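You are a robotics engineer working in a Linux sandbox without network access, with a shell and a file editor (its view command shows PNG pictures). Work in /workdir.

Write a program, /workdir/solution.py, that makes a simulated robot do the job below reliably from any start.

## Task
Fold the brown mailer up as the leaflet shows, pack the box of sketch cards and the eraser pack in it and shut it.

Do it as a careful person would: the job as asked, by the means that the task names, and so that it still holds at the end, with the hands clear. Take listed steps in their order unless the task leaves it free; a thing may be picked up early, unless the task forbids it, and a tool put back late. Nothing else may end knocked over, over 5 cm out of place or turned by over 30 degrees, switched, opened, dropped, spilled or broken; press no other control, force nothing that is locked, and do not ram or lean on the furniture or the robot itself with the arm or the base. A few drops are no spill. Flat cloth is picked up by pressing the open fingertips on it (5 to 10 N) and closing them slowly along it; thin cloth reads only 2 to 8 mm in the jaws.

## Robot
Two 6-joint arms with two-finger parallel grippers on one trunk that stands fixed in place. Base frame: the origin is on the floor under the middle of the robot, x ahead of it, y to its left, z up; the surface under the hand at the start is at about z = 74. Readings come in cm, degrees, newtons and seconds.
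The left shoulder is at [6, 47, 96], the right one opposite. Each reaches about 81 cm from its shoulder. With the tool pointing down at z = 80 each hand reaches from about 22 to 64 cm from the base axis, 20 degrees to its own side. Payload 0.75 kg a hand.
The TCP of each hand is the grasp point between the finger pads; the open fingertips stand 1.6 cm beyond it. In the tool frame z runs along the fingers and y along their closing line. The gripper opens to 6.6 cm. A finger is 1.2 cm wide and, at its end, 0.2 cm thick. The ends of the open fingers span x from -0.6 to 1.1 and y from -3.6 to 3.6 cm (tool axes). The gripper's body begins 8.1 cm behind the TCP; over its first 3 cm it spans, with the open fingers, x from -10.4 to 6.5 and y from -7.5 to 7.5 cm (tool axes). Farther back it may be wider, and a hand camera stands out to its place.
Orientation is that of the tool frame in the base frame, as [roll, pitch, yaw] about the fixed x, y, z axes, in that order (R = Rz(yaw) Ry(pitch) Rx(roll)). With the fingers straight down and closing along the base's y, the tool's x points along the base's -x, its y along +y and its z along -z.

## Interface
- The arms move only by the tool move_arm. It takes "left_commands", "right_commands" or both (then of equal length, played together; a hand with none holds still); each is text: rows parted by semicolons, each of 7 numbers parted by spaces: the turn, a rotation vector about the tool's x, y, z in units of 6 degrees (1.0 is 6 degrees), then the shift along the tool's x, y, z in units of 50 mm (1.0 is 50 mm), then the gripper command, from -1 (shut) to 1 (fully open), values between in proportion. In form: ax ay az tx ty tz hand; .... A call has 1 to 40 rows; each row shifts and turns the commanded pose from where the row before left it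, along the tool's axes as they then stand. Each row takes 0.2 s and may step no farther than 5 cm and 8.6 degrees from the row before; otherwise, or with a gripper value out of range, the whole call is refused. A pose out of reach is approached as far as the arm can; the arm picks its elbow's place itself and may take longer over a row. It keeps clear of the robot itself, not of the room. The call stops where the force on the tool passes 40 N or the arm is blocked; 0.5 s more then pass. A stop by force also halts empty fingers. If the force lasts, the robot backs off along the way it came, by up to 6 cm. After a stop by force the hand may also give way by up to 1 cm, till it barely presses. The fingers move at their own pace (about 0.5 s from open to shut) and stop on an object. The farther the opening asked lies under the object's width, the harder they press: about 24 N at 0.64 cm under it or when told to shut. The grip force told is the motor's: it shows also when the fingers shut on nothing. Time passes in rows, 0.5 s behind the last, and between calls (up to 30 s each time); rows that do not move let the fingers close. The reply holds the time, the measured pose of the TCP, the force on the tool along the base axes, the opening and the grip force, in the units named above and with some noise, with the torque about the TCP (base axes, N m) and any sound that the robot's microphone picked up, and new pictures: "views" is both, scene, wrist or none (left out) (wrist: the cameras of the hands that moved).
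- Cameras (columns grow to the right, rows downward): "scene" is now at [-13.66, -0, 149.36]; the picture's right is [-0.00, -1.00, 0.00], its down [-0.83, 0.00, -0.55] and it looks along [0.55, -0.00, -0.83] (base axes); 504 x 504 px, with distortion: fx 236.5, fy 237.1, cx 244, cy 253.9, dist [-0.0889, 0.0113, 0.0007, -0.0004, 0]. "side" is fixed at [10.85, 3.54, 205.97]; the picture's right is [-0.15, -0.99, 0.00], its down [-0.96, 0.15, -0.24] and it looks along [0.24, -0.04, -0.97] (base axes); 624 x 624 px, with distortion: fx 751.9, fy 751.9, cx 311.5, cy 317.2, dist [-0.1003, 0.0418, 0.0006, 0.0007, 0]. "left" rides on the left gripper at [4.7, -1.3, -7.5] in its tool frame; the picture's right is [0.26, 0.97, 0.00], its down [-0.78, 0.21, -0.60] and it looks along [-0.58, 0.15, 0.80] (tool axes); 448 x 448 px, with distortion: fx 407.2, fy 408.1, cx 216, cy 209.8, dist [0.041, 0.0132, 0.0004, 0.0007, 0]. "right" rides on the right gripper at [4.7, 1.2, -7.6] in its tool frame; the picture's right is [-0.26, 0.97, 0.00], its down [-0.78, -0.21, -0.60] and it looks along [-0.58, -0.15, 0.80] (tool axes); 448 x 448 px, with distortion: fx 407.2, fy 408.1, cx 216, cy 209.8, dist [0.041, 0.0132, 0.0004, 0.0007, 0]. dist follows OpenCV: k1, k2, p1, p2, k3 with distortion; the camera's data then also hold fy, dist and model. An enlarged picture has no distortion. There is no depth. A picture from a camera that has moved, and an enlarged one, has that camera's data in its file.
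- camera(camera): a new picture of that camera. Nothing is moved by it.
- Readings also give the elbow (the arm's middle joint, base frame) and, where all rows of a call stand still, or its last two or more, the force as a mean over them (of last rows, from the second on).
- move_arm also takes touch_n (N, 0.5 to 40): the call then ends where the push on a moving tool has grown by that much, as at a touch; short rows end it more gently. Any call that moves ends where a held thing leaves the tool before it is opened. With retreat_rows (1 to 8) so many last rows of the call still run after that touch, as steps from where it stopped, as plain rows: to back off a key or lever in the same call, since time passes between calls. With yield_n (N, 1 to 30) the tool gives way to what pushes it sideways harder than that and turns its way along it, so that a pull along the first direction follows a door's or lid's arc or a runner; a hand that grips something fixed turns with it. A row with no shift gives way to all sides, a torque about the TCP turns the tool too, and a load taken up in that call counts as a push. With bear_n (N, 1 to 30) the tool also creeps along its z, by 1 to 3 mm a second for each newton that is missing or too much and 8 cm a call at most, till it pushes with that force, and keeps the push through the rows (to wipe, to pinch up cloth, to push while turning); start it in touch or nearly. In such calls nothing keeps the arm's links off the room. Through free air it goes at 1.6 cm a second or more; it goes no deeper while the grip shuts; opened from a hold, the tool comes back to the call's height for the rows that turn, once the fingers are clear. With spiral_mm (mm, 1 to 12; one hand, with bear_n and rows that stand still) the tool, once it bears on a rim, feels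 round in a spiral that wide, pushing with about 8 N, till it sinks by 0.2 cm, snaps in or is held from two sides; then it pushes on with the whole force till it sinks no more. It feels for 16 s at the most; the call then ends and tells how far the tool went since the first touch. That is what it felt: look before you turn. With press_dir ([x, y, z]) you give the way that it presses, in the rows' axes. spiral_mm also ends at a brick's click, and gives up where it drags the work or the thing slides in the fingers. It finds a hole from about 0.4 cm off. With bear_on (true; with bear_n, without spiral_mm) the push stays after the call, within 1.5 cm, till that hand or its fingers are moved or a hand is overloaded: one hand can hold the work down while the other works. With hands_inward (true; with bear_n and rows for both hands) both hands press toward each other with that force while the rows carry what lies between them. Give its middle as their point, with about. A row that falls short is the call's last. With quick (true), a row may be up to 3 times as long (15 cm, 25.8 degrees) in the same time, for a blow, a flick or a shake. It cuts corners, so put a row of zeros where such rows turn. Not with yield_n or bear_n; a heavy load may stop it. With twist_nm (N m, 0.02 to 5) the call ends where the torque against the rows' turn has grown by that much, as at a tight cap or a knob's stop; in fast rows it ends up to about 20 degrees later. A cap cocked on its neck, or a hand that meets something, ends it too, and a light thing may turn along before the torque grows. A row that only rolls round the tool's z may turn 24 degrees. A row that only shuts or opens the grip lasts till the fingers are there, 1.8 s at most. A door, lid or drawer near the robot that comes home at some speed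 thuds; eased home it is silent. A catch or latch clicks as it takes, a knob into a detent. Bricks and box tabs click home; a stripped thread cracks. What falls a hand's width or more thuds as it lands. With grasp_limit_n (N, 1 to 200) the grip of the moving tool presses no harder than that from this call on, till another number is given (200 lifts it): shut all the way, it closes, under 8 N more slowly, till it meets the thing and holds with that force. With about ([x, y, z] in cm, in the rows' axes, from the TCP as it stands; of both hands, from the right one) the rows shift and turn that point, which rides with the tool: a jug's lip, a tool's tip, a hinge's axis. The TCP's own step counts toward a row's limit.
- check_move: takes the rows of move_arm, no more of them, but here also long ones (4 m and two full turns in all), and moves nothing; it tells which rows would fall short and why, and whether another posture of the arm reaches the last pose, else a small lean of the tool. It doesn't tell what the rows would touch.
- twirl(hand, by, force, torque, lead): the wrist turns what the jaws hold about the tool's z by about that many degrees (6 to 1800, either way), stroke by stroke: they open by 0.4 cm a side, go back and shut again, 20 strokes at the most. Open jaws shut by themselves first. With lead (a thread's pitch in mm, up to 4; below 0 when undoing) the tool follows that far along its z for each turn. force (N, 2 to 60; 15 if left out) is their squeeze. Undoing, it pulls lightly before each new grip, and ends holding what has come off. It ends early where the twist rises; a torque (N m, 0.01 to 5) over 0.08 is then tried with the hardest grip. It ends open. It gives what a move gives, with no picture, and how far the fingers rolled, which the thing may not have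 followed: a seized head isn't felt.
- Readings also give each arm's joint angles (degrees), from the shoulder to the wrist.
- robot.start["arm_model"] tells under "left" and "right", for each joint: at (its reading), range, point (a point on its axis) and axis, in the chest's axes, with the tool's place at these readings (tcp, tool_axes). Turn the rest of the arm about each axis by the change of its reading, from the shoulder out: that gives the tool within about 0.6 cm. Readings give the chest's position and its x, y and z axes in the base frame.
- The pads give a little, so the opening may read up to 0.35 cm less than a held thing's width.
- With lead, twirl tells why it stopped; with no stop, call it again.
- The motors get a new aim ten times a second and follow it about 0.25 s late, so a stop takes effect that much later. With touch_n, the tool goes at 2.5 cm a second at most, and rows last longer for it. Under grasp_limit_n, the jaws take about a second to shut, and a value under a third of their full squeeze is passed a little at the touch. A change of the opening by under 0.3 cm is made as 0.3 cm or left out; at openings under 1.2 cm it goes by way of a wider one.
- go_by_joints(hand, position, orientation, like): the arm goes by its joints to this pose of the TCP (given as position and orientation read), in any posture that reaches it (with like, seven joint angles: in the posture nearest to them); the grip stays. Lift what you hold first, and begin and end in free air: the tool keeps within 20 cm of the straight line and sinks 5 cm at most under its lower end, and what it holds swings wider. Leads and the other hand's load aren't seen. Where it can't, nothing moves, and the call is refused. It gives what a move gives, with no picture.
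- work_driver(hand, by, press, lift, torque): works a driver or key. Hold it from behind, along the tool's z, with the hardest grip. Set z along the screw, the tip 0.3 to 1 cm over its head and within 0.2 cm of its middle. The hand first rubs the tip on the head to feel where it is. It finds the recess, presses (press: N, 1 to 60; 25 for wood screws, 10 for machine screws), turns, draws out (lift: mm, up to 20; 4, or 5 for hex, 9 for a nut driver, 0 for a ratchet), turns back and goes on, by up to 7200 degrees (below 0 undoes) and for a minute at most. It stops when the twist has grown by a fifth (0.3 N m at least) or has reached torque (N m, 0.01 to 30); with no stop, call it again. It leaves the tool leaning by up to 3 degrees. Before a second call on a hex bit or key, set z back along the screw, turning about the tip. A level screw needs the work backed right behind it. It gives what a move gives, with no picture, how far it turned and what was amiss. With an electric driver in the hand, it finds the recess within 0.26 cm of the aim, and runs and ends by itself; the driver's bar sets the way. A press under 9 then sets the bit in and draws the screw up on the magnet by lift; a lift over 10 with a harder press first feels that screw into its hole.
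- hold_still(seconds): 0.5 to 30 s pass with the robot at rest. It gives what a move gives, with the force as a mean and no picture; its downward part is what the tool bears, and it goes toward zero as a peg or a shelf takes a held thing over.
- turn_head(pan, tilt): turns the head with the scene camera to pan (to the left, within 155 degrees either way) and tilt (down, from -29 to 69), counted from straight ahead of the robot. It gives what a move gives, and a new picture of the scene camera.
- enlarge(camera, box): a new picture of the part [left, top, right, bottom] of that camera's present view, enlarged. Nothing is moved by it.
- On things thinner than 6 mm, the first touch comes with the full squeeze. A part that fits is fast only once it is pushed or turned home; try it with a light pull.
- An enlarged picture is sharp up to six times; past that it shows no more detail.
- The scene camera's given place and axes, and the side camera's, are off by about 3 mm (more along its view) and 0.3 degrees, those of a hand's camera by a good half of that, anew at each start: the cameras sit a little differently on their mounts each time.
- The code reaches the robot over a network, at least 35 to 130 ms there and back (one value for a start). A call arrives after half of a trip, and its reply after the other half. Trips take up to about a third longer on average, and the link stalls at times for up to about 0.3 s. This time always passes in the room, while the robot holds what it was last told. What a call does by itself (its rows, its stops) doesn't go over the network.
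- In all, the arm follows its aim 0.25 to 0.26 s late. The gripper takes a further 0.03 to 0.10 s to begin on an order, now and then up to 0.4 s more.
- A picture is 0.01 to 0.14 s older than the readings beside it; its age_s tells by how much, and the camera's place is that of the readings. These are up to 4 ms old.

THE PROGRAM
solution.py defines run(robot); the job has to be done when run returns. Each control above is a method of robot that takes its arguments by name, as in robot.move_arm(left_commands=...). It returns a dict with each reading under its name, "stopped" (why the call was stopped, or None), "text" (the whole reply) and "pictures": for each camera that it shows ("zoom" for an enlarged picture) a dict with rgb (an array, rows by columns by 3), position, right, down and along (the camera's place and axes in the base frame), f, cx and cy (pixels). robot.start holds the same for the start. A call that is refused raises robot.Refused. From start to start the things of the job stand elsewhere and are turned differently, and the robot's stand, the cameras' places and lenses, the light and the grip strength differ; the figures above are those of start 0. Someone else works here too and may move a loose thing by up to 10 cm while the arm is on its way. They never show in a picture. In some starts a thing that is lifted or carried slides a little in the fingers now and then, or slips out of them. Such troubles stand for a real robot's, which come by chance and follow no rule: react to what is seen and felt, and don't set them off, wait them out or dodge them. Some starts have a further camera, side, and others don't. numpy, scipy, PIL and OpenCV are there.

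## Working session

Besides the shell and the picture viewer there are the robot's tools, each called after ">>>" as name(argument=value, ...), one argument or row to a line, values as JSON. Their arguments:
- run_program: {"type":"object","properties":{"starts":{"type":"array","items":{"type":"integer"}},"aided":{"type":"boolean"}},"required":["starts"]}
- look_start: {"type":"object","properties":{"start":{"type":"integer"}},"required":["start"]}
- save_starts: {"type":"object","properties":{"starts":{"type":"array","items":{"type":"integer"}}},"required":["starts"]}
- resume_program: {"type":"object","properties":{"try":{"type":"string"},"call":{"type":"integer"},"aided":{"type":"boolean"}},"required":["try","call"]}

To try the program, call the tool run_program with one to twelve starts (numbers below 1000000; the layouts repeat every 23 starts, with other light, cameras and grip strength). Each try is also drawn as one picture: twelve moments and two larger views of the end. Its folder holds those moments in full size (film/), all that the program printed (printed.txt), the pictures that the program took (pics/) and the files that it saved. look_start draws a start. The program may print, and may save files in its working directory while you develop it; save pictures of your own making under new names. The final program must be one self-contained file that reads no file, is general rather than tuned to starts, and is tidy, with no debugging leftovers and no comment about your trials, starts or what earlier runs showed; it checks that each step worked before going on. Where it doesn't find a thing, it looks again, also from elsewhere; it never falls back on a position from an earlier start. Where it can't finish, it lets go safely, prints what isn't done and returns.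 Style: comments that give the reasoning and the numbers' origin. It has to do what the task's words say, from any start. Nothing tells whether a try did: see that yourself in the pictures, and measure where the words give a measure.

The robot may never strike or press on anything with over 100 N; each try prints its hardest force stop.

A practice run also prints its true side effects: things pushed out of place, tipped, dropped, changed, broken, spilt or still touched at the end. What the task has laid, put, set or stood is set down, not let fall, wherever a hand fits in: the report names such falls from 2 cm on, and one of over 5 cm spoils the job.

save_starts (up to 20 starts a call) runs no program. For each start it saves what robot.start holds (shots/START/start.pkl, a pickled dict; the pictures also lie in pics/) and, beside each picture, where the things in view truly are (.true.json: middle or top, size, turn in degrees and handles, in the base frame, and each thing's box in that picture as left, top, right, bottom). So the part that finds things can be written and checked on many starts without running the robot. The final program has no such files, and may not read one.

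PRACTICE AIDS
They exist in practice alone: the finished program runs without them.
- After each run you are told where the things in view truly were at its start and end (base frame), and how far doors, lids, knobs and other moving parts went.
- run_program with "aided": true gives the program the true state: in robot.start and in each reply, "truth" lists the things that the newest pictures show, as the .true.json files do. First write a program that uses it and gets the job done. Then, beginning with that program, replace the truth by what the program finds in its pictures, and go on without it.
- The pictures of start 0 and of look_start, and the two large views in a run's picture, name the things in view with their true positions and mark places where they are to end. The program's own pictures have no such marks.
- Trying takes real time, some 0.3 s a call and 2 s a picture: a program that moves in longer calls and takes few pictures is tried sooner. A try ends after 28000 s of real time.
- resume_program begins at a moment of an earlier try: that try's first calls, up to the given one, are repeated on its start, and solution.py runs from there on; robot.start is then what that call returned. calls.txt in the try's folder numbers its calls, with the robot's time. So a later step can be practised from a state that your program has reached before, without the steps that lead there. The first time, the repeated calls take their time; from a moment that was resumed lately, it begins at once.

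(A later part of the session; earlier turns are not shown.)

>>> run_program(
  starts=[0,1,2,4,5,7],
  aided=true,
)

```text
start 0: the program ran to its end; ended at 874 s after 318 calls; force stops 0; side effects: none; picture: runs/057_start0/film.png
truly, at the start (base frame, cm): brown mailer middle [31.8, -3.1, 74.1], turned -107.0 degrees; box of sketch cards middle [51.7, -25.3, 74.9], turned 31.0 degrees; brown mailer inside top [32.2, -3.2, 74.3], turned -107.0 degrees; eraser pack middle [53.6, 14.7, 74.9], turned -160.0 degrees; brown mailer left outer wall middle [35.3, 8.4, 74.1], turned to -0.0 degrees (shut 90.0, open 0.0); brown mailer left wall top middle [36.1, 11.2, 74.1], turned to 0.0 degrees (shut 90.0, open 0.0); brown mailer left inner wall middle [37.0, 14.0, 74.1], turned to 0.0 degrees (shut 90.0, open 0.0); brown mailer left front ear middle [27.1, 10.4, 74.1], turned to -0.0 degrees (shut 90.0, open 0.0); brown mailer left back ear middle [43.2, 5.5, 74.1], turned to 0.0 degrees (shut 90.0, open 0.0); brown mailer front wall middle [23.6, -0.7, 74.1], turned to 0.0 degrees (shut 90.0, open 0.0); brown mailer back wall middle [40.0, -5.6, 74.1], turned to -0.0 degrees (shut 90.0, open 0.0); brown mailer left lid wing middle [51.1, 1.6, 74.1], turned to 0.0 degrees (shut 90.0, open 0.0); brown mailer right outer wall middle [28.3, -14.6, 74.1], turned to -0.0 degrees (shut 90.0, open 0.0); brown mailer right wall top middle [27.5, -17.5, 74.1], turned to 0.0 degrees (shut 90.0, open 0.0); brown mailer right front ear middle [20.4, -11.8, 74.1], turned to -0.0 degrees (shut 90.0, open 0.0); brown mailer lid middle [48.0, -8.0, 74.1], turned to -0.0 degrees (shut 90.0, open 0.0)
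truly, at the end (base frame, cm): brown mailer middle [47.9, -1.0, 74.1], turned -90.0 degrees; box of sketch cards middle [47.5, -3.6, 75.2], turned 1.0 degrees; brown mailer inside top [48.3, -1.0, 74.3], turned -90.0 degrees; eraser pack middle [47.7, 2.6, 75.2], turned -180.0 degrees; board clip middle [45.8, 34.5, 77.9], turned -90.0 degrees; stump cup middle [34.0, 41.0, 77.0], turned -80.0 degrees; drawing board middle [53.0, 38.5, 82.2], turned -90.0 degrees; board clip middle [45.8, 42.5, 77.9], turned -90.0 degrees; brown mailer right wall top middle [47.8, -10.0, 79.5], turned to 87.7 degrees (shut 90.0, open 0.0); brown mailer right front ear middle [44.5, -10.0, 76.7], turned to 89.5 degrees (shut 90.0, open 0.0); board holder middle [49.0, 38.5, 76.0], turned -90.0 degrees; brown mailer left wall top middle [47.9, 8.0, 79.5], turned to 87.7 degrees (shut 90.0, open 0.0); brown mailer right outer wall middle [47.8, -10.4, 76.8], turned to 89.5 degrees (shut 90.0, open 0.0); brown mailer right lid wing middle [47.9, -9.3, 77.3], turned to 88.8 degrees (shut 90.0, open 0.0); brown mailer right inner wall middle [47.8, -9.7, 76.9], turned to 91.5 degrees (shut 90.0, open 0.0); brown mailer left front ear middle [44.5, 8.0, 76.7], turned to 89.5 degrees (shut 90.0, open 0.0)
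truly, parts that move: brown mailer left outer wall turns from 90 (shut) to 0 (open) degrees: -0 at the start, -0 to 90.6 on the way, 89.6 at the end; brown mailer left wall top turns from 90 (shut) to 0 (open) degrees: 0 at the start, 0 to 98.8 on the way, 87.7 at the end; brown mailer left inner wall turns from 90 (shut) to 0 (open) degrees: 0 at the start, 0 to 110.7 on the way, 91.7 at the end; brown mailer left front ear turns from 90 (shut) to 0 (open) degrees: -0 at the start, -45.9 to 172 on the way, 89.5 at the end; brown mailer left back ear turns from 90 (shut) to 0 (open) degrees: 0 at the start, -46.3 to 172 on the way, 89.5 at the end; brown mailer front wall turns from 90 (shut) to 0 (open) degrees: 0 at the start, 0 to 153.5 on the way, 89.4 at the end; brown mailer back wall turns from 90 (shut) to 0 (open) degrees: -0 at the start, -0 to 153.2 on the way, 90.8 at the end; brown mailer left lid wing turns from 90 (shut) to 0 (open) degrees: 0 at the start, -1.7 to 88.6 on the way, 88.6 at the end
all done, t=874

start 1: the program ran to its end; ended at 1075 s after 388 calls; force stops 1, the hardest at 44 N; side effects: none; picture: runs/057_start1/film.png
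truly, at the start (base frame, cm): brown mailer middle [39.2, -14.4, 74.1], turned -89.0 degrees; box of sketch cards middle [54.5, -30.6, 74.9], turned 164.0 degrees; brown mailer inside top [39.6, -14.4, 74.3], turned -89.0 degrees; eraser pack middle [55.5, 4.5, 74.9], turned -156.0 degrees; brown mailer left inner wall middle [38.8, 3.5, 74.1], turned to 0.0 degrees (shut 90.0, open 0.0); brown mailer left wall top middle [38.9, 0.6, 74.1], turned to 0.0 degrees (shut 90.0, open 0.0); brown mailer left outer wall middle [38.9, -2.4, 74.1], turned to -0.0 degrees (shut 90.0, open 0.0); brown mailer left front ear middle [30.5, -3.1, 74.1], turned to -0.0 degrees (shut 90.0, open 0.0); brown mailer left back ear middle [47.4, -2.6, 74.1], turned to 0.0 degrees (shut 90.0, open 0.0); brown mailer right inner wall middle [39.7, -32.3, 74.1], turned to 0.0 degrees (shut 90.0, open 0.0); brown mailer right wall top middle [39.6, -29.4, 74.1], turned to 0.0 degrees (shut 90.0, open 0.0); brown mailer right back ear middle [48.0, -25.8, 74.1], turned to 0.0 degrees (shut 90.0, open 0.0); brown mailer right outer wall middle [39.5, -26.4, 74.1], turned to -0.0 degrees (shut 90.0, open 0.0); brown mailer front wall middle [30.7, -14.6, 74.1], turned to 0.0 degrees (shut 90.0, open 0.0); brown mailer right front ear middle [31.1, -26.2, 74.1], turned to -0.0 degrees (shut 90.0, open 0.0); brown mailer right lid wing middle [56.6, -24.1, 74.1], turned to 0.0 degrees (shut 90.0, open 0.0)
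truly, at the end (base frame, cm): brown mailer middle [48.6, -2.5, 74.1], turned -88.0 degrees; box of sketch cards middle [48.5, -5.6, 75.2], turned -178.0 degrees; brown mailer inside top [49.0, -2.4, 74.3], turned -88.0 degrees; eraser pack middle [48.6, 1.2, 75.2], turned -178.0 degrees; stump cup middle [34.0, 36.0, 77.0], turned -80.0 degrees; board clip middle [45.8, 29.5, 77.9], turned -90.0 degrees; drawing board middle [52.6, 33.6, 82.2], turned -90.0 degrees; board clip middle [45.8, 37.5, 77.9], turned -90.0 degrees; board holder middle [49.0, 33.5, 76.0], turned -90.0 degrees; brown mailer right wall top middle [48.9, -11.5, 79.5], turned to 87.1 degrees (shut 90.0, open 0.0); brown mailer right front ear middle [45.5, -11.6, 76.7], turned to 89.5 degrees (shut 90.0, open 0.0); brown mailer left wall top middle [48.3, 6.6, 79.5], turned to 88.3 degrees (shut 90.0, open 0.0); brown mailer left front ear middle [44.9, 6.4, 76.7], turned to 89.5 degrees (shut 90.0, open 0.0); brown mailer right outer wall middle [48.9, -11.8, 76.8], turned to 89.5 degrees (shut 90.0, open 0.0); brown mailer right lid wing middle [48.8, -10.7, 77.3], turned to 88.7 degrees (shut 90.0, open 0.0); brown mailer right inner wall middle [48.9, -11.1, 76.9], turned to 92.1 degrees (shut 90.0, open 0.0)
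truly, parts that move: brown mailer left inner wall turns from 90 (shut) to 0 (open) degrees: 0 at the start, 0 to 111.2 on the way, 92.2 at the end; brown mailer left wall top turns from 90 (shut) to 0 (open) degrees: 0 at the start, 0 to 99.1 on the way, 88.3 at the end; brown mailer left outer wall turns from 90 (shut) to 0 (open) degrees: -0 at the start, -0 to 90.5 on the way, 89.8 at the end; brown mailer left front ear turns from 90 (shut) to 0 (open) degrees: -0 at the start, -46.5 to 172 on the way, 89.5 at the end; brown mailer left back ear turns from 90 (shut) to 0 (open) degrees: 0 at the start, -45.6 to 172 on the way, 89.6 at the end; brown mailer right inner wall turns from 90 (shut) to 0 (open) degrees: 0 at the start, 0 to 110.4 on the way, 92.1 at the end; brown mailer right wall top turns from 90 (shut) to 0 (open) degrees: 0 at the start, 0 to 99.3 on the way, 87.1 at the end; brown mailer right back ear turns from 90 (shut) to 0 (open) degrees: 0 at the start, -47.8 to 172 on the way, 89.5 at the end
standing the back wall up: a hand has no hold of the board
standing the front wall up: a move was cut short: stopped in row 8 (right hand): the force on the tool passed its limit at 44 N (the readings are from after the stop); the commanded pose is now the measured one
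all done, t=1075

start 2: the program ran to its end; ended at 947 s after 335 calls; force stops 0; side effects: none; picture: runs/057_start2/film.png
truly, at the start (base frame, cm): brown mailer middle [36.1, 1.2, 74.1], turned -97.0 degrees; box of sketch cards middle [46.7, -21.0, 74.9], turned 114.0 degrees; brown mailer inside top [36.5, 1.1, 74.3], turned -97.0 degrees; eraser pack middle [49.8, 29.0, 74.9], turned 160.0 degrees; brown mailer right wall top middle [34.3, -13.7, 74.1], turned to 0.0 degrees (shut 90.0, open 0.0); brown mailer right outer wall middle [34.7, -10.7, 74.1], turned to -0.0 degrees (shut 90.0, open 0.0); brown mailer right inner wall middle [34.0, -16.6, 74.1], turned to 0.0 degrees (shut 90.0, open 0.0); brown mailer right front ear middle [26.3, -9.3, 74.1], turned to -0.0 degrees (shut 90.0, open 0.0); brown mailer right back ear middle [43.1, -11.3, 74.1], turned to 0.0 degrees (shut 90.0, open 0.0); brown mailer left front ear middle [29.1, 13.7, 74.1], turned to -0.0 degrees (shut 90.0, open 0.0); brown mailer left outer wall middle [37.5, 13.1, 74.1], turned to -0.0 degrees (shut 90.0, open 0.0); brown mailer left wall top middle [37.9, 16.1, 74.1], turned to 0.0 degrees (shut 90.0, open 0.0); brown mailer front wall middle [27.6, 2.2, 74.1], turned to 0.0 degrees (shut 90.0, open 0.0); brown mailer left inner wall middle [38.2, 19.0, 74.1], turned to 0.0 degrees (shut 90.0, open 0.0); brown mailer back wall middle [44.6, 0.2, 74.1], turned to -0.0 degrees (shut 90.0, open 0.0); brown mailer right lid wing middle [51.9, -10.9, 74.1], turned to 0.0 degrees (shut 90.0, open 0.0)
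truly, at the end (base frame, cm): brown mailer middle [48.7, -1.6, 74.1], turned -89.0 degrees; box of sketch cards middle [48.6, -4.4, 75.2], turned -178.0 degrees; brown mailer inside top [49.1, -1.6, 74.3], turned -89.0 degrees; eraser pack middle [48.4, 2.0, 75.2], turned 0.0 degrees; board clip middle [45.8, 44.5, 77.9], turned -90.0 degrees; brown mailer right wall top middle [48.8, -10.6, 79.5], turned to 87.4 degrees (shut 90.0, open 0.0); brown mailer right front ear middle [45.5, -10.7, 76.7], turned to 89.5 degrees (shut 90.0, open 0.0); brown mailer left wall top middle [48.6, 7.4, 79.5], turned to 87.5 degrees (shut 90.0, open 0.0); stump cup middle [34.0, 51.0, 77.0], turned -80.0 degrees; brown mailer right outer wall middle [48.8, -11.0, 76.8], turned to 89.5 degrees (shut 90.0, open 0.0); brown mailer right lid wing middle [48.8, -9.9, 77.3], turned to 88.8 degrees (shut 90.0, open 0.0); brown mailer right inner wall middle [48.8, -10.3, 76.9], turned to 91.8 degrees (shut 90.0, open 0.0); drawing board middle [53.0, 48.5, 82.2], turned -90.0 degrees; brown mailer left front ear middle [45.3, 7.4, 76.7], turned to 89.5 degrees (shut 90.0, open 0.0); brown mailer left outer wall middle [48.6, 7.7, 76.8], turned to 89.5 degrees (shut 90.0, open 0.0); brown mailer left lid wing middle [48.6, 6.6, 77.3], turned to 88.6 degrees (shut 90.0, open 0.0)
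truly, parts that move: brown mailer right wall top turns from 90 (shut) to 0 (open) degrees: 0 at the start, 0 to 99.3 on the way, 87.4 at the end; brown mailer right outer wall turns from 90 (shut) to 0 (open) degrees: -0 at the start, -0 to 90.5 on the way, 89.5 at the end; brown mailer right inner wall turns from 90 (shut) to 0 (open) degrees: 0 at the start, 0 to 109.8 on the way, 91.8 at the end; brown mailer right front ear turns from 90 (shut) to 0 (open) degrees: -0 at the start, -45.9 to 172 on the way, 89.5 at the end; brown mailer right back ear turns from 90 (shut) to 0 (open) degrees: 0 at the start, -47.8 to 172 on the way, 89.5 at the end; brown mailer left front ear turns from 90 (shut) to 0 (open) degrees: -0 at the start, -46.1 to 172 on the way, 89.5 at the end; brown mailer left outer wall turns from 90 (shut) to 0 (open) degrees: -0 at the start, -0.1 to 90.5 on the way, 89.5 at the end; brown mailer left wall top turns from 90 (shut) to 0 (open) degrees: 0 at the start, 0 to 98.7 on the way, 87.5 at the end
standing the back wall up: a hand has no hold of the board
all done, t=947

start 4: the program ran to its end; ended at 216 s after 115 calls; force stops 0; side effects: none; picture: runs/057_start4/film.png
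truly, at the start (base frame, cm): brown mailer middle [35.9, -5.5, 74.1], turned -121.0 degrees; box of sketch cards middle [50.4, -34.3, 74.9], turned 160.0 degrees; brown mailer inside top [36.2, -5.7, 74.3], turned -121.0 degrees; eraser pack middle [63.7, 12.1, 74.9], turned 114.0 degrees; brown mailer right lid wing middle [45.4, -23.0, 74.1], turned to 0.0 degrees (shut 90.0, open 0.0); brown mailer right back ear middle [37.2, -19.8, 74.1], turned to 0.0 degrees (shut 90.0, open 0.0); brown mailer tuck flap middle [57.4, -18.3, 74.1], turned to -0.0 degrees (shut 90.0, open 0.0); brown mailer lid middle [50.5, -14.2, 74.1], turned to -0.0 degrees (shut 90.0, open 0.0); brown mailer right inner wall middle [26.7, -20.9, 74.1], turned to 0.0 degrees (shut 90.0, open 0.0); brown mailer front wall middle [28.6, -1.2, 74.1], turned to 0.0 degrees (shut 90.0, open 0.0); brown mailer right wall top middle [28.2, -18.4, 74.1], turned to 0.0 degrees (shut 90.0, open 0.0); brown mailer left front ear middle [34.6, 8.7, 74.1], turned to -0.0 degrees (shut 90.0, open 0.0); brown mailer right outer wall middle [29.8, -15.8, 74.1], turned to -0.0 degrees (shut 90.0, open 0.0); brown mailer back wall middle [43.3, -9.9, 74.1], turned to -0.0 degrees (shut 90.0, open 0.0); brown mailer left outer wall middle [42.0, 4.8, 74.1], turned to -0.0 degrees (shut 90.0, open 0.0); brown mailer left wall top middle [43.5, 7.4, 74.1], turned to 0.0 degrees (shut 90.0, open 0.0)
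truly, at the end (base frame, cm): brown mailer middle [35.9, -5.5, 74.1], turned -121.0 degrees; box of sketch cards middle [49.3, -44.1, 74.9], turned 154.0 degrees; brown mailer inside top [36.2, -5.7, 74.3], turned -121.0 degrees; eraser pack middle [63.7, 12.1, 74.9], turned 114.0 degrees; stump cup middle [39.0, 36.0, 77.0], turned -80.0 degrees; brown mailer right inner wall middle [26.7, -20.9, 74.1], turned to 0.0 degrees (shut 90.0, open 0.0); board clip middle [50.8, 29.5, 77.9], turned -90.0 degrees; brown mailer right back ear middle [37.2, -19.8, 74.1], turned to 0.0 degrees (shut 90.0, open 0.0); brown mailer right wall top middle [28.2, -18.4, 74.1], turned to 0.0 degrees (shut 90.0, open 0.0); brown mailer right outer wall middle [29.8, -15.8, 74.1], turned to -0.0 degrees (shut 90.0, open 0.0); board clip middle [50.8, 37.5, 77.9], turned -90.0 degrees; brown mailer right lid wing middle [45.4, -23.0, 74.1], turned to 0.0 degrees (shut 90.0, open 0.0); drawing board middle [58.0, 33.5, 82.2], turned -90.0 degrees; brown mailer left front ear middle [34.6, 8.7, 74.1], turned to -0.0 degrees (shut 90.0, open 0.0); brown mailer right front ear middle [22.7, -11.2, 74.1], turned to -0.0 degrees (shut 90.0, open 0.0); board holder middle [54.0, 33.5, 76.0], turned -90.0 degrees
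truly, parts that move: brown mailer right lid wing turns from 90 (shut) to 0 (open) degrees: 0 at the start, 0 to 0 on the way, 0 at the end; brown mailer right back ear turns from 90 (shut) to 0 (open) degrees: 0 at the start, 0 to 0 on the way, 0 at the end; brown mailer tuck flap turns from 90 (shut) to 0 (open) degrees: -0 at the start, -0 to -0 on the way, -0 at the end; brown mailer lid turns from 90 (shut) to 0 (open) degrees: -0 at the start, -0 to -0 on the way, -0 at the end; brown mailer right inner wall turns from 90 (shut) to 0 (open) degrees: 0 at the start, 0 to 0 on the way, 0 at the end; brown mailer front wall turns from 90 (shut) to 0 (open) degrees: 0 at the start, 0 to 0 on the way, 0 at the end; brown mailer right wall top turns from 90 (shut) to 0 (open) degrees: 0 at the start, 0 to 0 on the way, 0 at the end; brown mailer left front ear turns from 90 (shut) to 0 (open) degrees: -0 at the start, -0 to -0 on the way, -0 at the end
setting the eraser pack aside: the eraser pack has been moved
setting the eraser pack aside: the eraser pack has been moved
setting the eraser pack aside: the eraser pack has been moved
setting the eraser pack aside: the eraser pack has been moved
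setting the eraser pack aside: the eraser pack has been moved
setting the eraser pack aside: the eraser pack has been moved
setting the eraser pack aside: the eraser pack has been moved
NOT DONE: setting the eraser pack aside

start 5: the program ran to its end; ended at 982 s after 344 calls; force stops 0; side effects: none; picture: runs/057_start5/film.png
truly, at the start (base frame, cm): brown mailer middle [37.5, 9.1, 74.1], turned -109.0 degrees; box of sketch cards middle [52.5, -27.2, 74.9], turned 132.0 degrees; brown mailer inside top [37.9, 8.9, 74.3], turned -109.0 degrees; eraser pack middle [61.3, 29.7, 74.9], turned 168.0 degrees; brown mailer right inner wall middle [31.6, -7.9, 74.1], turned to 0.0 degrees (shut 90.0, open 0.0); brown mailer left front ear middle [33.3, 22.8, 74.1], turned to -0.0 degrees (shut 90.0, open 0.0); brown mailer right wall top middle [32.6, -5.1, 74.1], turned to 0.0 degrees (shut 90.0, open 0.0); brown mailer left outer wall middle [41.4, 20.4, 74.1], turned to -0.0 degrees (shut 90.0, open 0.0); brown mailer left wall top middle [42.4, 23.2, 74.1], turned to 0.0 degrees (shut 90.0, open 0.0); brown mailer right outer wall middle [33.6, -2.3, 74.1], turned to -0.0 degrees (shut 90.0, open 0.0); brown mailer left inner wall middle [43.4, 26.0, 74.1], turned to 0.0 degrees (shut 90.0, open 0.0); brown mailer right back ear middle [41.7, -4.6, 74.1], turned to 0.0 degrees (shut 90.0, open 0.0); brown mailer front wall middle [29.4, 11.9, 74.1], turned to 0.0 degrees (shut 90.0, open 0.0); brown mailer right front ear middle [25.7, 0.9, 74.1], turned to -0.0 degrees (shut 90.0, open 0.0); brown mailer left back ear middle [49.2, 17.3, 74.1], turned to 0.0 degrees (shut 90.0, open 0.0); brown mailer right lid wing middle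 [50.3, -6.1, 74.1], turned to 0.0 degrees (shut 90.0, open 0.0)
truly, at the end (base frame, cm): brown mailer middle [48.2, -1.2, 74.1], turned -92.0 degrees; box of sketch cards middle [48.0, -3.8, 75.2], turned 179.0 degrees; brown mailer inside top [48.6, -1.2, 74.3], turned -92.0 degrees; eraser pack middle [48.1, 2.4, 75.2], turned -2.0 degrees; board clip middle [45.8, 44.5, 77.9], turned -90.0 degrees; brown mailer right wall top middle [47.9, -10.2, 79.5], turned to 87.7 degrees (shut 90.0, open 0.0); brown mailer right front ear middle [44.6, -10.1, 76.7], turned to 89.5 degrees (shut 90.0, open 0.0); brown mailer left wall top middle [48.5, 7.9, 79.5], turned to 87.8 degrees (shut 90.0, open 0.0); stump cup middle [34.0, 51.0, 77.0], turned -80.0 degrees; brown mailer left front ear middle [45.1, 8.0, 76.7], turned to 89.5 degrees (shut 90.0, open 0.0); drawing board middle [53.0, 48.5, 82.2], turned -90.0 degrees; brown mailer right outer wall middle [47.9, -10.5, 76.8], turned to 89.5 degrees (shut 90.0, open 0.0); brown mailer right lid wing middle [47.9, -9.4, 77.3], turned to 88.8 degrees (shut 90.0, open 0.0); brown mailer right inner wall middle [47.9, -9.8, 76.9], turned to 91.6 degrees (shut 90.0, open 0.0); brown mailer left outer wall middle [48.5, 8.2, 76.8], turned to 89.5 degrees (shut 90.0, open 0.0); brown mailer left lid wing middle [48.4, 7.1, 77.3], turned to 88.7 degrees (shut 90.0, open 0.0)
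truly, parts that move: brown mailer right inner wall turns from 90 (shut) to 0 (open) degrees: 0 at the start, 0 to 111.7 on the way, 91.6 at the end; brown mailer left front ear turns from 90 (shut) to 0 (open) degrees: -0 at the start, -46.1 to 172 on the way, 89.5 at the end; brown mailer right wall top turns from 90 (shut) to 0 (open) degrees: 0 at the start, 0 to 99.3 on the way, 87.7 at the end; brown mailer left outer wall turns from 90 (shut) to 0 (open) degrees: -0 at the start, -0 to 90.5 on the way, 89.5 at the end; brown mailer left wall top turns from 90 (shut) to 0 (open) degrees: 0 at the start, 0 to 98.6 on the way, 87.8 at the end; brown mailer right outer wall turns from 90 (shut) to 0 (open) degrees: -0 at the start, -0 to 90.6 on the way, 89.5 at the end; brown mailer left inner wall turns from 90 (shut) to 0 (open) degrees: 0 at the start, 0 to 111.3 on the way, 91.6 at the end; brown mailer right back ear turns from 90 (shut) to 0 (open) degrees: 0 at the start, -48.1 to 172 on the way, 89.5 at the end
folding the left ears in: the left hand did not get where it was meant to
all done, t=982

start 7: the program ran to its end; ended at 884 s after 312 calls; force stops 0; side effects: none; picture: runs/057_start7/film.png
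truly, at the start (base frame, cm): brown mailer middle [32.3, 4.0, 74.1], turned -87.0 degrees; box of sketch cards middle [35.5, -26.8, 74.9], turned 113.0 degrees; brown mailer inside top [32.7, 4.1, 74.3], turned -87.0 degrees; eraser pack middle [50.0, 33.9, 74.9], turned 5.0 degrees; brown mailer right front ear middle [24.6, -8.0, 74.1], turned to -0.0 degrees (shut 90.0, open 0.0); brown mailer right outer wall middle [33.0, -7.9, 74.1], turned to -0.0 degrees (shut 90.0, open 0.0); brown mailer right wall top middle [33.2, -10.9, 74.1], turned to 0.0 degrees (shut 90.0, open 0.0); brown mailer right inner wall middle [33.3, -13.9, 74.1], turned to 0.0 degrees (shut 90.0, open 0.0); brown mailer left inner wall middle [31.3, 21.9, 74.1], turned to 0.0 degrees (shut 90.0, open 0.0); brown mailer front wall middle [23.8, 3.6, 74.1], turned to 0.0 degrees (shut 90.0, open 0.0); brown mailer left wall top middle [31.5, 19.0, 74.1], turned to 0.0 degrees (shut 90.0, open 0.0); brown mailer right back ear middle [41.4, -7.1, 74.1], turned to 0.0 degrees (shut 90.0, open 0.0); brown mailer left outer wall middle [31.6, 16.0, 74.1], turned to -0.0 degrees (shut 90.0, open 0.0); brown mailer left back ear middle [40.1, 16.1, 74.1], turned to 0.0 degrees (shut 90.0, open 0.0); brown mailer back wall middle [40.9, 4.5, 74.1], turned to -0.0 degrees (shut 90.0, open 0.0); brown mailer left front ear middle [23.2, 15.1, 74.1], turned to -0.0 degrees (shut 90.0, open 0.0)
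truly, at the end (base frame, cm): brown mailer middle [48.7, -1.5, 74.1], turned -89.0 degrees; box of sketch cards middle [48.8, -4.1, 75.2], turned -179.0 degrees; brown mailer inside top [49.1, -1.5, 74.3], turned -89.0 degrees; eraser pack middle [48.3, 2.3, 75.2], turned 0.0 degrees; board clip middle [40.8, 44.5, 77.9], turned -90.0 degrees; drawing board middle [48.0, 48.5, 82.2], turned -90.0 degrees; brown mailer right wall top middle [48.8, -10.5, 79.5], turned to 87.4 degrees (shut 90.0, open 0.0); brown mailer right front ear middle [45.5, -10.5, 76.7], turned to 89.5 degrees (shut 90.0, open 0.0); brown mailer left wall top middle [48.6, 7.5, 79.5], turned to 87.0 degrees (shut 90.0, open 0.0); stump cup middle [29.0, 51.0, 77.0], turned -80.0 degrees; brown mailer right outer wall middle [48.8, -10.8, 76.8], turned to 89.5 degrees (shut 90.0, open 0.0); brown mailer left front ear middle [45.2, 7.5, 76.7], turned to 89.5 degrees (shut 90.0, open 0.0); brown mailer right lid wing middle [48.8, -9.7, 77.3], turned to 88.8 degrees (shut 90.0, open 0.0); brown mailer right inner wall middle [48.8, -10.1, 76.9], turned to 91.8 degrees (shut 90.0, open 0.0); board clip middle [40.8, 52.5, 77.9], turned -90.0 degrees; brown mailer left outer wall middle [48.6, 7.9, 76.8], turned to 89.5 degrees (shut 90.0, open 0.0)
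truly, parts that move: brown mailer right front ear turns from 90 (shut) to 0 (open) degrees: -0 at the start, -45.5 to 172 on the way, 89.5 at the end; brown mailer right outer wall turns from 90 (shut) to 0 (open) degrees: -0 at the start, -0 to 90.6 on the way, 89.5 at the end; brown mailer right wall top turns from 90 (shut) to 0 (open) degrees: 0 at the start, 0 to 99.2 on the way, 87.4 at the end; brown mailer right inner wall turns from 90 (shut) to 0 (open) degrees: 0 at the start, 0 to 107.8 on the way, 91.8 at the end; brown mailer left inner wall turns from 90 (shut) to 0 (open) degrees: 0 at the start, 0 to 110.9 on the way, 92.4 at the end; brown mailer front wall turns from 90 (shut) to 0 (open) degrees: 0 at the start, 0 to 153.5 on the way, 89.3 at the end; brown mailer left wall top turns from 90 (shut) to 0 (open) degrees: 0 at the start, 0 to 98.1 on the way, 87 at the end; brown mailer right back ear turns from 90 (shut) to 0 (open) degrees: 0 at the start, -46.8 to 172 on the way, 89.5 at the end
all done, t=884
```

```bash
cd /workdir && ls && wc -l src/*.py dev/*.py dev/*.sh && ls runs | tail -20
```

```text
dev
pics
runs
shots
solution.py
src
src_v1
start0
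    87 src/a_geom.py
    79 src/b_model.py
   238 src/c_arm.py
   218 src/d_vision.py
   210 src/d_w_fit.py
   184 src/e_setup.py
   135 src/f_sight.py
   274 src/g_fold.py
   166 src/h_pack.py
   112 src/i_lid.py
   121 src/j_job.py
    18 dev/an1.py
    13 dev/an2.py
    19 dev/an3.py
    18 dev/an4.py
    19 dev/an5.py
    17 dev/data.py
    78 dev/dry.py
    12 dev/dry_all.py
    38 dev/exp_lid.py
    24 dev/exp_pack.py
    38 dev/exp_shut.py
   104 dev/fake.py
    56 dev/flatfit.py
   166 dev/harness.py
     1 dev/layouts.py
    26 dev/lib0.py
    73 dev/lib1.py
    59 dev/model.py
    21 dev/mont.py
    89 dev/plan.py
    21 dev/rect.py
    12 dev/show.py
    27 dev/vt.py
     2 dev/log.sh
     3 dev/mk.sh
  2778 total
046_start2
047_start2
048_start2
049_start2
050_start2
051_start2
052_start0
053_start0
054_start1
054_start3
054_start4
054_start5
055_start5
056_start5
057_start0
057_start1
057_start2
057_start4
057_start5
057_start7
```

```bash
cd /workdir && cat src/a_geom.py src/b_model.py src/c_arm.py
```

```text
import contextlib
import re
from functools import partial

import cv2
import numpy as np
from scipy.optimize import least_squares
from scipy.spatial.transform import Rotation

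LEFT, RIGHT = 1, -1                     # a side is the sign of y (or v) on it
SIDES = (LEFT, RIGHT)
NAME = {LEFT: "left", RIGHT: "right"}
X, Y, Z = np.eye(3)
TABLE = 74.0                            # height of the table top


class Trouble(Exception):
    """A step did not work; the text says what is not done."""


# ---------------------------------------------------------------------------
# Geometry (cm and degrees; poses are 4 x 4 matrices)
# ---------------------------------------------------------------------------

def sin(a):
    return np.sin(np.radians(a))


def cos(a):
    return np.cos(np.radians(a))


def norm(v):
    return float(np.linalg.norm(v))


def unit(v):
    return np.asarray(v, float) / norm(v)


def turn(axis, degrees):
    return cv2.Rodrigues(unit(axis) * np.radians(degrees))[0]


def turn_vector(R):
    """The rotation vector of R, in degrees."""
    return np.degrees(Rotation.from_matrix(R).as_rotvec())


def pose(p, R=np.eye(3)):
    T = np.eye(4)
    T[:3, :3], T[:3, 3] = R, p
    return T


def inv(T):
    return pose(-T[:3, :3].T @ T[:3, 3], T[:3, :3].T)


def apply(T, points):
    return np.asarray(points, float) @ T[:3, :3].T + T[:3, 3]


def about(point, R):
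    """The motion that turns by R about a point."""
    return pose(point - R @ np.asarray(point, float), R)


def nudge(x, centre=np.zeros(3)):
    """A shift x[:3] with a turn by the rotation vector x[3:6] about centre."""
    R = cv2.Rodrigues(np.radians(np.asarray(x[3:6], float)))[0]
    return pose(x[:3] + centre - R @ centre, R)


def flat_pose(x, y, z, yaw):
    return pose([x, y, z], turn(Z, yaw))


def yaw_of(T):
    return float(np.degrees(np.arctan2(T[1, 0], T[0, 0])))


def between(A, B, f):
    R = cv2.Rodrigues(np.radians(turn_vector(A[:3, :3].T @ B[:3, :3])) * f)[0]
    return pose(A[:3, 3] + (B[:3, 3] - A[:3, 3]) * f, A[:3, :3] @ R)


# ---------------------------------------------------------------------------
# The mailer. Its frame lies on the table under the middle of the floor:
# u from the front wall to the lid, v to the left, w up. The outline was
# measured in an enlarged picture of the flat blank, to about 0.3 mm.
# ---------------------------------------------------------------------------

CARD = 0.25             # thickness of the board
HALF_U = 5.9            # middle of the floor to the front and back creases
HALF_V = 9.3            # middle of the floor to the side creases
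EAR_V = 9.0             # the ears' creases
WING_V = 8.27           # the lid wings' creases
TUCK_U = 22.65          # the tuck flap's crease
RIM_TOP = 5.6           # height of a finished side wall


class Panel:
    def __init__(self, parent, hinge, axis, outline):
        self.parent = parent
        self.hinge = np.array([*hinge, CARD / 2])
        self.axis = np.array(axis, float)       # positive angles fold the panel in
        self.outline = np.array(outline, float)


def make_panels():
    """Panels by name, each after its parent; those of one side as (name, side)."""
    def both_v(half):
        return half + [(u, -v) for u, v in half[::-1]]

    def both_u(half):
        return half + [(-u, v) for u, v in half[::-1]]

    panels = {
        "floor": Panel(None, (0, 0), Z, both_v([(-HALF_U, HALF_V), (HALF_U, HALF_V)])),
        "front": Panel("floor", (-HALF_U, 0), Y, both_v(
            [(-5.9, 9.0), (-11.2, 9.0), (-11.2, 1.1), (-10.65, 0.95), (-10.25, 0.55), (-10.1, 0.01)])),
        "back": Panel("floor", (HALF_U, 0), -Y, both_v([(5.9, 9.0), (11.2, 9.0)])),
        "lid": Panel("back", (11.2, 0), -Y, both_v([(11.2, 8.27), (22.65, 8.27)])),
        "tuck": Panel("lid", (22.65, 0), -Y, both_v(
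            [(22.65, 7.73), (25.14, 7.73), (25.95, 7.56), (26.67, 7.1), (27.15, 6.4), (27.33, 5.52)])),
    }
    ear = [(6.2, 9.0), (6.2, 14.02), (6.57, 14.42), (9.4, 14.42), (10.8, 11.97), (11.0, 9.0)]
    for s in SIDES:
        for name, parent, crease, outline in (
                ("outer", "floor", HALF_V, both_u([(5.9, 9.3), (6.06, 9.9), (6.06, 14.65)])),
                ("rim", ("outer", s), 14.65, both_u([(5.62, 14.65), (5.62, 15.3)])),
                ("inner", ("rim", s), 15.3, both_u(
                    [(5.62, 15.3), (5.33, 20.35), (4.3, 20.35), (4.05, 20.66), (2.15, 20.66), (1.9, 20.35)])),
                ("front ear", "front", EAR_V, [(-u, v) for u, v in ear]),
                ("back ear", "back", EAR_V, ear),
                ("wing", "lid", WING_V,
                 [(11.45, 8.27), (11.58, 8.9), (11.97, 9.62), (12.64, 10.36), (13.7, 11.18), (14.9, 11.9),
                  (16.3, 12.56), (20.43, 12.56), (22.0, 8.27)])):
            panels[name, s] = Panel(parent, (0, s * crease), s * X, np.array(outline) * [1, s])
    return panels


PANELS = make_panels()
SLOTS = [np.array([(1.87, 8.43), (4.3, 8.43), (4.3, 8.89), (1.87, 8.89)]) * [a, b]
         for a in (1, -1) for b in (1, -1)]


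def panel_frames(angles):
    """For each panel, the motion from where it lies in the flat blank to where it is folded."""
    frames = {}
    for name, panel in PANELS.items():
        frames[name] = np.eye(4) if panel.parent is None else \
            frames[panel.parent] @ about(panel.hinge, turn(panel.axis, angles.get(name, 0.0)))
    return frames


def folded(name, angles, u, v, above=0.0):
    """Where a point of a panel lies when folded; above counts from the middle of the board."""
    return apply(panel_frames(angles)[name], [u, v, CARD / 2 + above])


def lift(outline, w):
    return np.c_[outline, np.full(len(outline), w)]


# ---------------------------------------------------------------------------
# The arms
# ---------------------------------------------------------------------------

TIP = pose([0.25, 0.0, 1.55])   # the middle of the fingertips, in the tool frame
OPEN = 6.6
DOWN = np.diag([-1.0, 1.0, -1.0])
# Measured on the arms: friction leaves each joint so many degrees behind its aim,
# the arm's weight puts it off by so many more, and it gives one radian to so many N m.
JOINT_LAG = np.array([0.28, 0.66, 0.45, 0.13, 0.12, 0.35])
JOINT_SAG = np.array([0.0, -0.6, 0.1, 0.0, -0.3, 0.0])
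JOINT_STIFFNESS = np.array([65, 230, 220, 20, 95, 8])


def aim(side, out=0.0, back=0.0, spin=0.0):
    """A hand's orientation, mirrored for the right hand.

    From fingers down and closing along v, the hand spins about the vertical
    (at -90 the fingers close along u and the hand camera looks inward). Then
    the wrist leans back (to +u) and out (to the hand's own side).
    """
    return turn(X, -side * out) @ turn(Y, back) @ turn(Z, side * spin) @ DOWN


def mirrored(side, T):
    """The pose for either hand that matches the left hand's pose T."""
    return np.diag([1, side, 1, 1]) @ T @ np.diag([1, side, 1, 1])


def shifted(T, by):
    return pose(by) @ T


class Hand:
    """One arm. Its poses are those of the fingertips' middle, where they truly are."""

    def __init__(self, side, start):
        self.side, self.name = side, NAME[side]
        model = start["arm_model"][self.name]
        chest = pose(start["chest position"], np.array(start["chest axes"]).T)
        self.real = [k for k, axis in enumerate(model["axis"]) if norm(axis) > 0.5]
        self.at = np.array(model["at"])[self.real]
        self.limits = np.array(model["range"])[self.real]
        self.points = apply(chest, model["point"])[self.real]
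        self.axes = np.array([unit(model["axis"][k]) for k in self.real]) @ chest[:3, :3].T
        tool = Rotation.from_matrix(np.array(model["tool_axes"]).T).as_matrix()
        self.home = chest @ pose(model["tcp"], tool) @ TIP
        self.offsets = np.zeros(6)      # true joint angles minus their readings
        self.mount = np.eye(4)          # the hand camera's true pose in the frame of its given one
        self.opening = start[self.name + "_opening"]
        self.sag = JOINT_SAG.copy()
        self.read(start)
        self.adopt(self.forward(self.q_read + self.sag))

    def forward(self, q, jacobian=False):
        T, axes, points = np.eye(4), [], []
        for axis, point, angle in zip(self.axes, self.points, q - self.at):
            axes.append(T[:3, :3] @ axis)
            points.append(apply(T, point))
            T = T @ about(point, turn(axis, angle))
        T = T @ self.home
        if not jacobian:
            return T
        return T, np.vstack([np.cross(axes, T[:3, 3] - np.array(points)).T, np.array(axes).T])

    def inverse(self, goal, q):
        """The joint angles near q that reach goal, or come closest (damped Newton steps)."""
        weight = np.array([1, 1, 1, 20, 20, 20])        # a radian counts as the hand's length
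        for _ in range(60):
            T, J = self.forward(q, True)
            miss = weight * np.r_[goal[:3, 3] - T[:3, 3], np.radians(turn_vector(goal[:3, :3] @ T[:3, :3].T))]
            if norm(miss) < 1e-3:
                break
            J = J * weight[:, None]
            step = np.linalg.solve(J.T @ J + (0.02 + norm(miss)) * np.eye(6), J.T @ miss)
            q = q + np.degrees(step) * min(1.0, 0.3 / np.abs(step).max())
        return q

    def posture(self, goal):
        """The joint angles for goal that lie within the joints' ranges, with the wrist bent down."""
        q = self.q_goal + self.offsets
        for f in (0.25, 0.5, 0.75, 1):
            q = self.inverse(between(self.goal, goal, f), q)
        if q[4] < 0:
            q = q * [1, 1, 1, 1, -1, 1] + [0, 0, 0, 180, 0, 180]
        return self.inverse(goal, (q + 180) % 360 - 180)

    def swing(self, goal):
        """Waypoints to goal, on a straight line, that turn the hand the way round that its joints allow."""
        start, first, last = self.goal, self.q_goal + self.offsets, self.posture(goal)
        count = int(np.abs(last - first).max() / 25) + 1
        return [pose(between(start, goal, f)[:3, 3], self.forward(first + (last - first) * f)[:3, :3])
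                for f in (np.arange(count) + 1) / count]

    def read(self, reply):
        R = Rotation.from_euler("xyz", reply[self.name + "_orientation"], degrees=True).as_matrix()
        self.reading = pose(reply[self.name + "_position"], R) @ TIP
        # The pose is given more finely than the joint angles.
        self.q_read = self.inverse(self.reading, np.array(reply[self.name + "_joint angles"])[self.real])
        self.width = reply[self.name + "_opening"]
        self.force = np.array(reply[self.name + "_force"])

    def adopt(self, sent):
        """Go on from the present pose; sent is the pose that the robot takes for commanded."""
        self.sent, self.q_goal = sent, self.q_read
        self.way, self.push = np.zeros(6), np.zeros(3)

    @property
    def now(self):
        return self.forward(self.q_read + self.offsets)

    @property
    def goal(self):
        return self.forward(self.q_goal + self.offsets)

    @property
    def lag(self):
        """From where the fingertips are to where they are meant to be."""
        return self.goal[:3, 3] - self.now[:3, 3]

    def command(self, goal, opening, push):
        """The pose to ask for, so that the fingertips get to goal and push with a force there.

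        Each joint is aimed ahead by its friction, its sag and its share of the push.
        """
        q = self.inverse(goal, self.q_goal + self.offsets) - self.offsets
        self.way = np.clip(self.way + (q - self.q_goal) / 0.1, -1, 1)
        torques = push @ self.forward(q + self.offsets, True)[1][:3] / 100
        self.q_goal, self.opening, self.push = q, opening, push
        return self.forward(q + self.sag + JOINT_LAG * self.way + np.degrees(torques / JOINT_STIFFNESS))


def row(A, B, opening):
    """The row of move_arm that takes the fingertips from A to B."""
    step = TIP @ inv(A) @ B @ inv(TIP)
    return [*turn_vector(step[:3, :3]) / 6, *step[:3, 3] / 5, np.clip(2 * opening / OPEN - 1, -1, 1)]


def split(starts, aims):
    """Add aims (for each hand a pose and an opening) in between, as a row may span 5 cm and 8.6 degrees."""
    parted = []
    for ends in aims:
        rows = [row(A, *end) for A, end in zip(starts, ends)]
        parts = 1 + int(max(max(norm(r[:3]) / 1.4, norm(r[3:6]) / 0.97) for r in rows))
        parted += [[(between(A, B, (n + 1) / parts), opening) for A, (B, opening) in zip(starts, ends)]
                   for n in range(parts)]
        starts = [B for B, _ in ends]
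    return parted


def finger(T, opening, way):
    """The hand's pose that puts one finger, the one on the side of the direction way, at T."""
    return T @ pose([0, -np.sign(T[:3, 1] @ way) * opening / 2, 0])


class Arms:
    def __init__(self, robot):
        self.robot = robot
        self.hands = {s: Hand(s, robot.start) for s in SIDES}
        self.carrying = None            # the side of a hand that carries a thing

    def __getitem__(self, side):
        return self.hands[side]

    def move(self, paths, grip=None, push=None, speed=3.5, rest=0, free=False, **options):
        """Move the hands through their waypoints together, by up to speed cm a row.

        paths gives each moving side a pose or a list of them. grip gives sides the
        opening, and push the force that they are to exert, as one value or one for
        each waypoint; both last till they are changed. After a move that ends free,
        what is left of the miss is taken for sag.
        """
        def listed(value):
            return value if isinstance(value, list) else [value]

        grip, push = grip or {}, push or {}
        sides = [s for s in SIDES if s in paths or s in grip or s in push]
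        tracks = {s: [[self[s].goal] + listed(paths.get(s, [])), [self[s].push] + listed(push.get(s, [])),
                      [self[s].opening] + listed(grip.get(s, []))] for s in sides}
        rows = {s: [] for s in sides}
        for k in range(max(2, *(len(p) for s in sides for p in tracks[s])) - 1):
            ends = {s: [p[min(i, len(p) - 1)] for p in tracks[s] for i in (k, k + 1)] for s in sides}
            count = max(max(norm(B[:3, 3] - A[:3, 3]) / speed, norm(G - F) / 6, abs(b - a) / 2.5,
                            norm(turn_vector(A[:3, :3].T @ B[:3, :3])) / min(6.5, 8 * speed))
                        for A, B, F, G, a, b in ends.values())
            count = max(1, int(np.ceil(count - 1e-6)))
            for s, (A, B, F, G, a, b) in ends.items():
                rows[s] += [(between(A, B, f), a + (b - a) * f, F + (G - F) * f) for f in (np.arange(count) + 1) / count]
        reply = self.play({s: r + r[-1:] * (rest + free) for s, r in rows.items()}, options)
        for s in sides if free else ():
            self[s].sag = self[s].sag + 0.4 * np.clip(self[s].q_goal - self[s].q_read, -0.6, 0.6)
        return reply

    def play(self, stages, options):
        """Send stages (pose, opening, push) as rows, 40 to a call."""
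        sides = list(stages)
        aims = [[(self[s].command(*stage[k]), stage[k][1]) for k, s in enumerate(sides)]
                for stage in zip(*stages.values())]
        for _ in range(60):
            aims = split([self[s].sent for s in sides], aims)
            batch, commands = aims[:40], {}
            for k, s in enumerate(sides):
                starts = [self[s].sent] + [r[k][0] for r in batch]
                commands[NAME[s] + "_commands"] = "; ".join(
                    " ".join("%.5f" % n for n in row(A, *r[k])) for A, r in zip(starts, batch))
            try:
                reply = self.robot.move_arm(**commands, **options)
            except self.robot.Refused as refusal:
                for s in sides:
                    self[s].adopt(self[s].sent)
                raise Trouble("a move was refused: %s" % refusal)
            self.take(reply)
            why = reply["stopped"] or ""
            # Card that springs off a finger ends the call as a lost load does; the rows go on from there.
            sprung = re.match(r"stopped in row (\d+).*left the tool", why)
            for k, s in enumerate(sides):
                self[s].sent = self[s].reading if why else batch[-1][k][0]
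            short = [text for key, text in reply.items() if key.startswith(("left hand", "right hand"))]
            if short or why and (self.carrying or not sprung):
                for s in sides:
                    self[s].adopt(self[s].reading)
                raise Trouble("a move was cut short: %s" % (why or short[0]))
            aims = aims[int(sprung.group(1)) - 1 if sprung else 40:]
            if not aims:
                return reply
        raise Trouble("a move was stopped again and again")

    def settle(self):
        """A stop may leave the commanded poses elsewhere than noted; in free air the miss shows where."""
        for hand in self.hands.values():
            if norm(hand.lag) > 0.6:
                hand.adopt(hand.forward(hand.q_read + hand.sag))

    def take(self, reply):
        for hand in self.hands.values():
            hand.read(reply)
```

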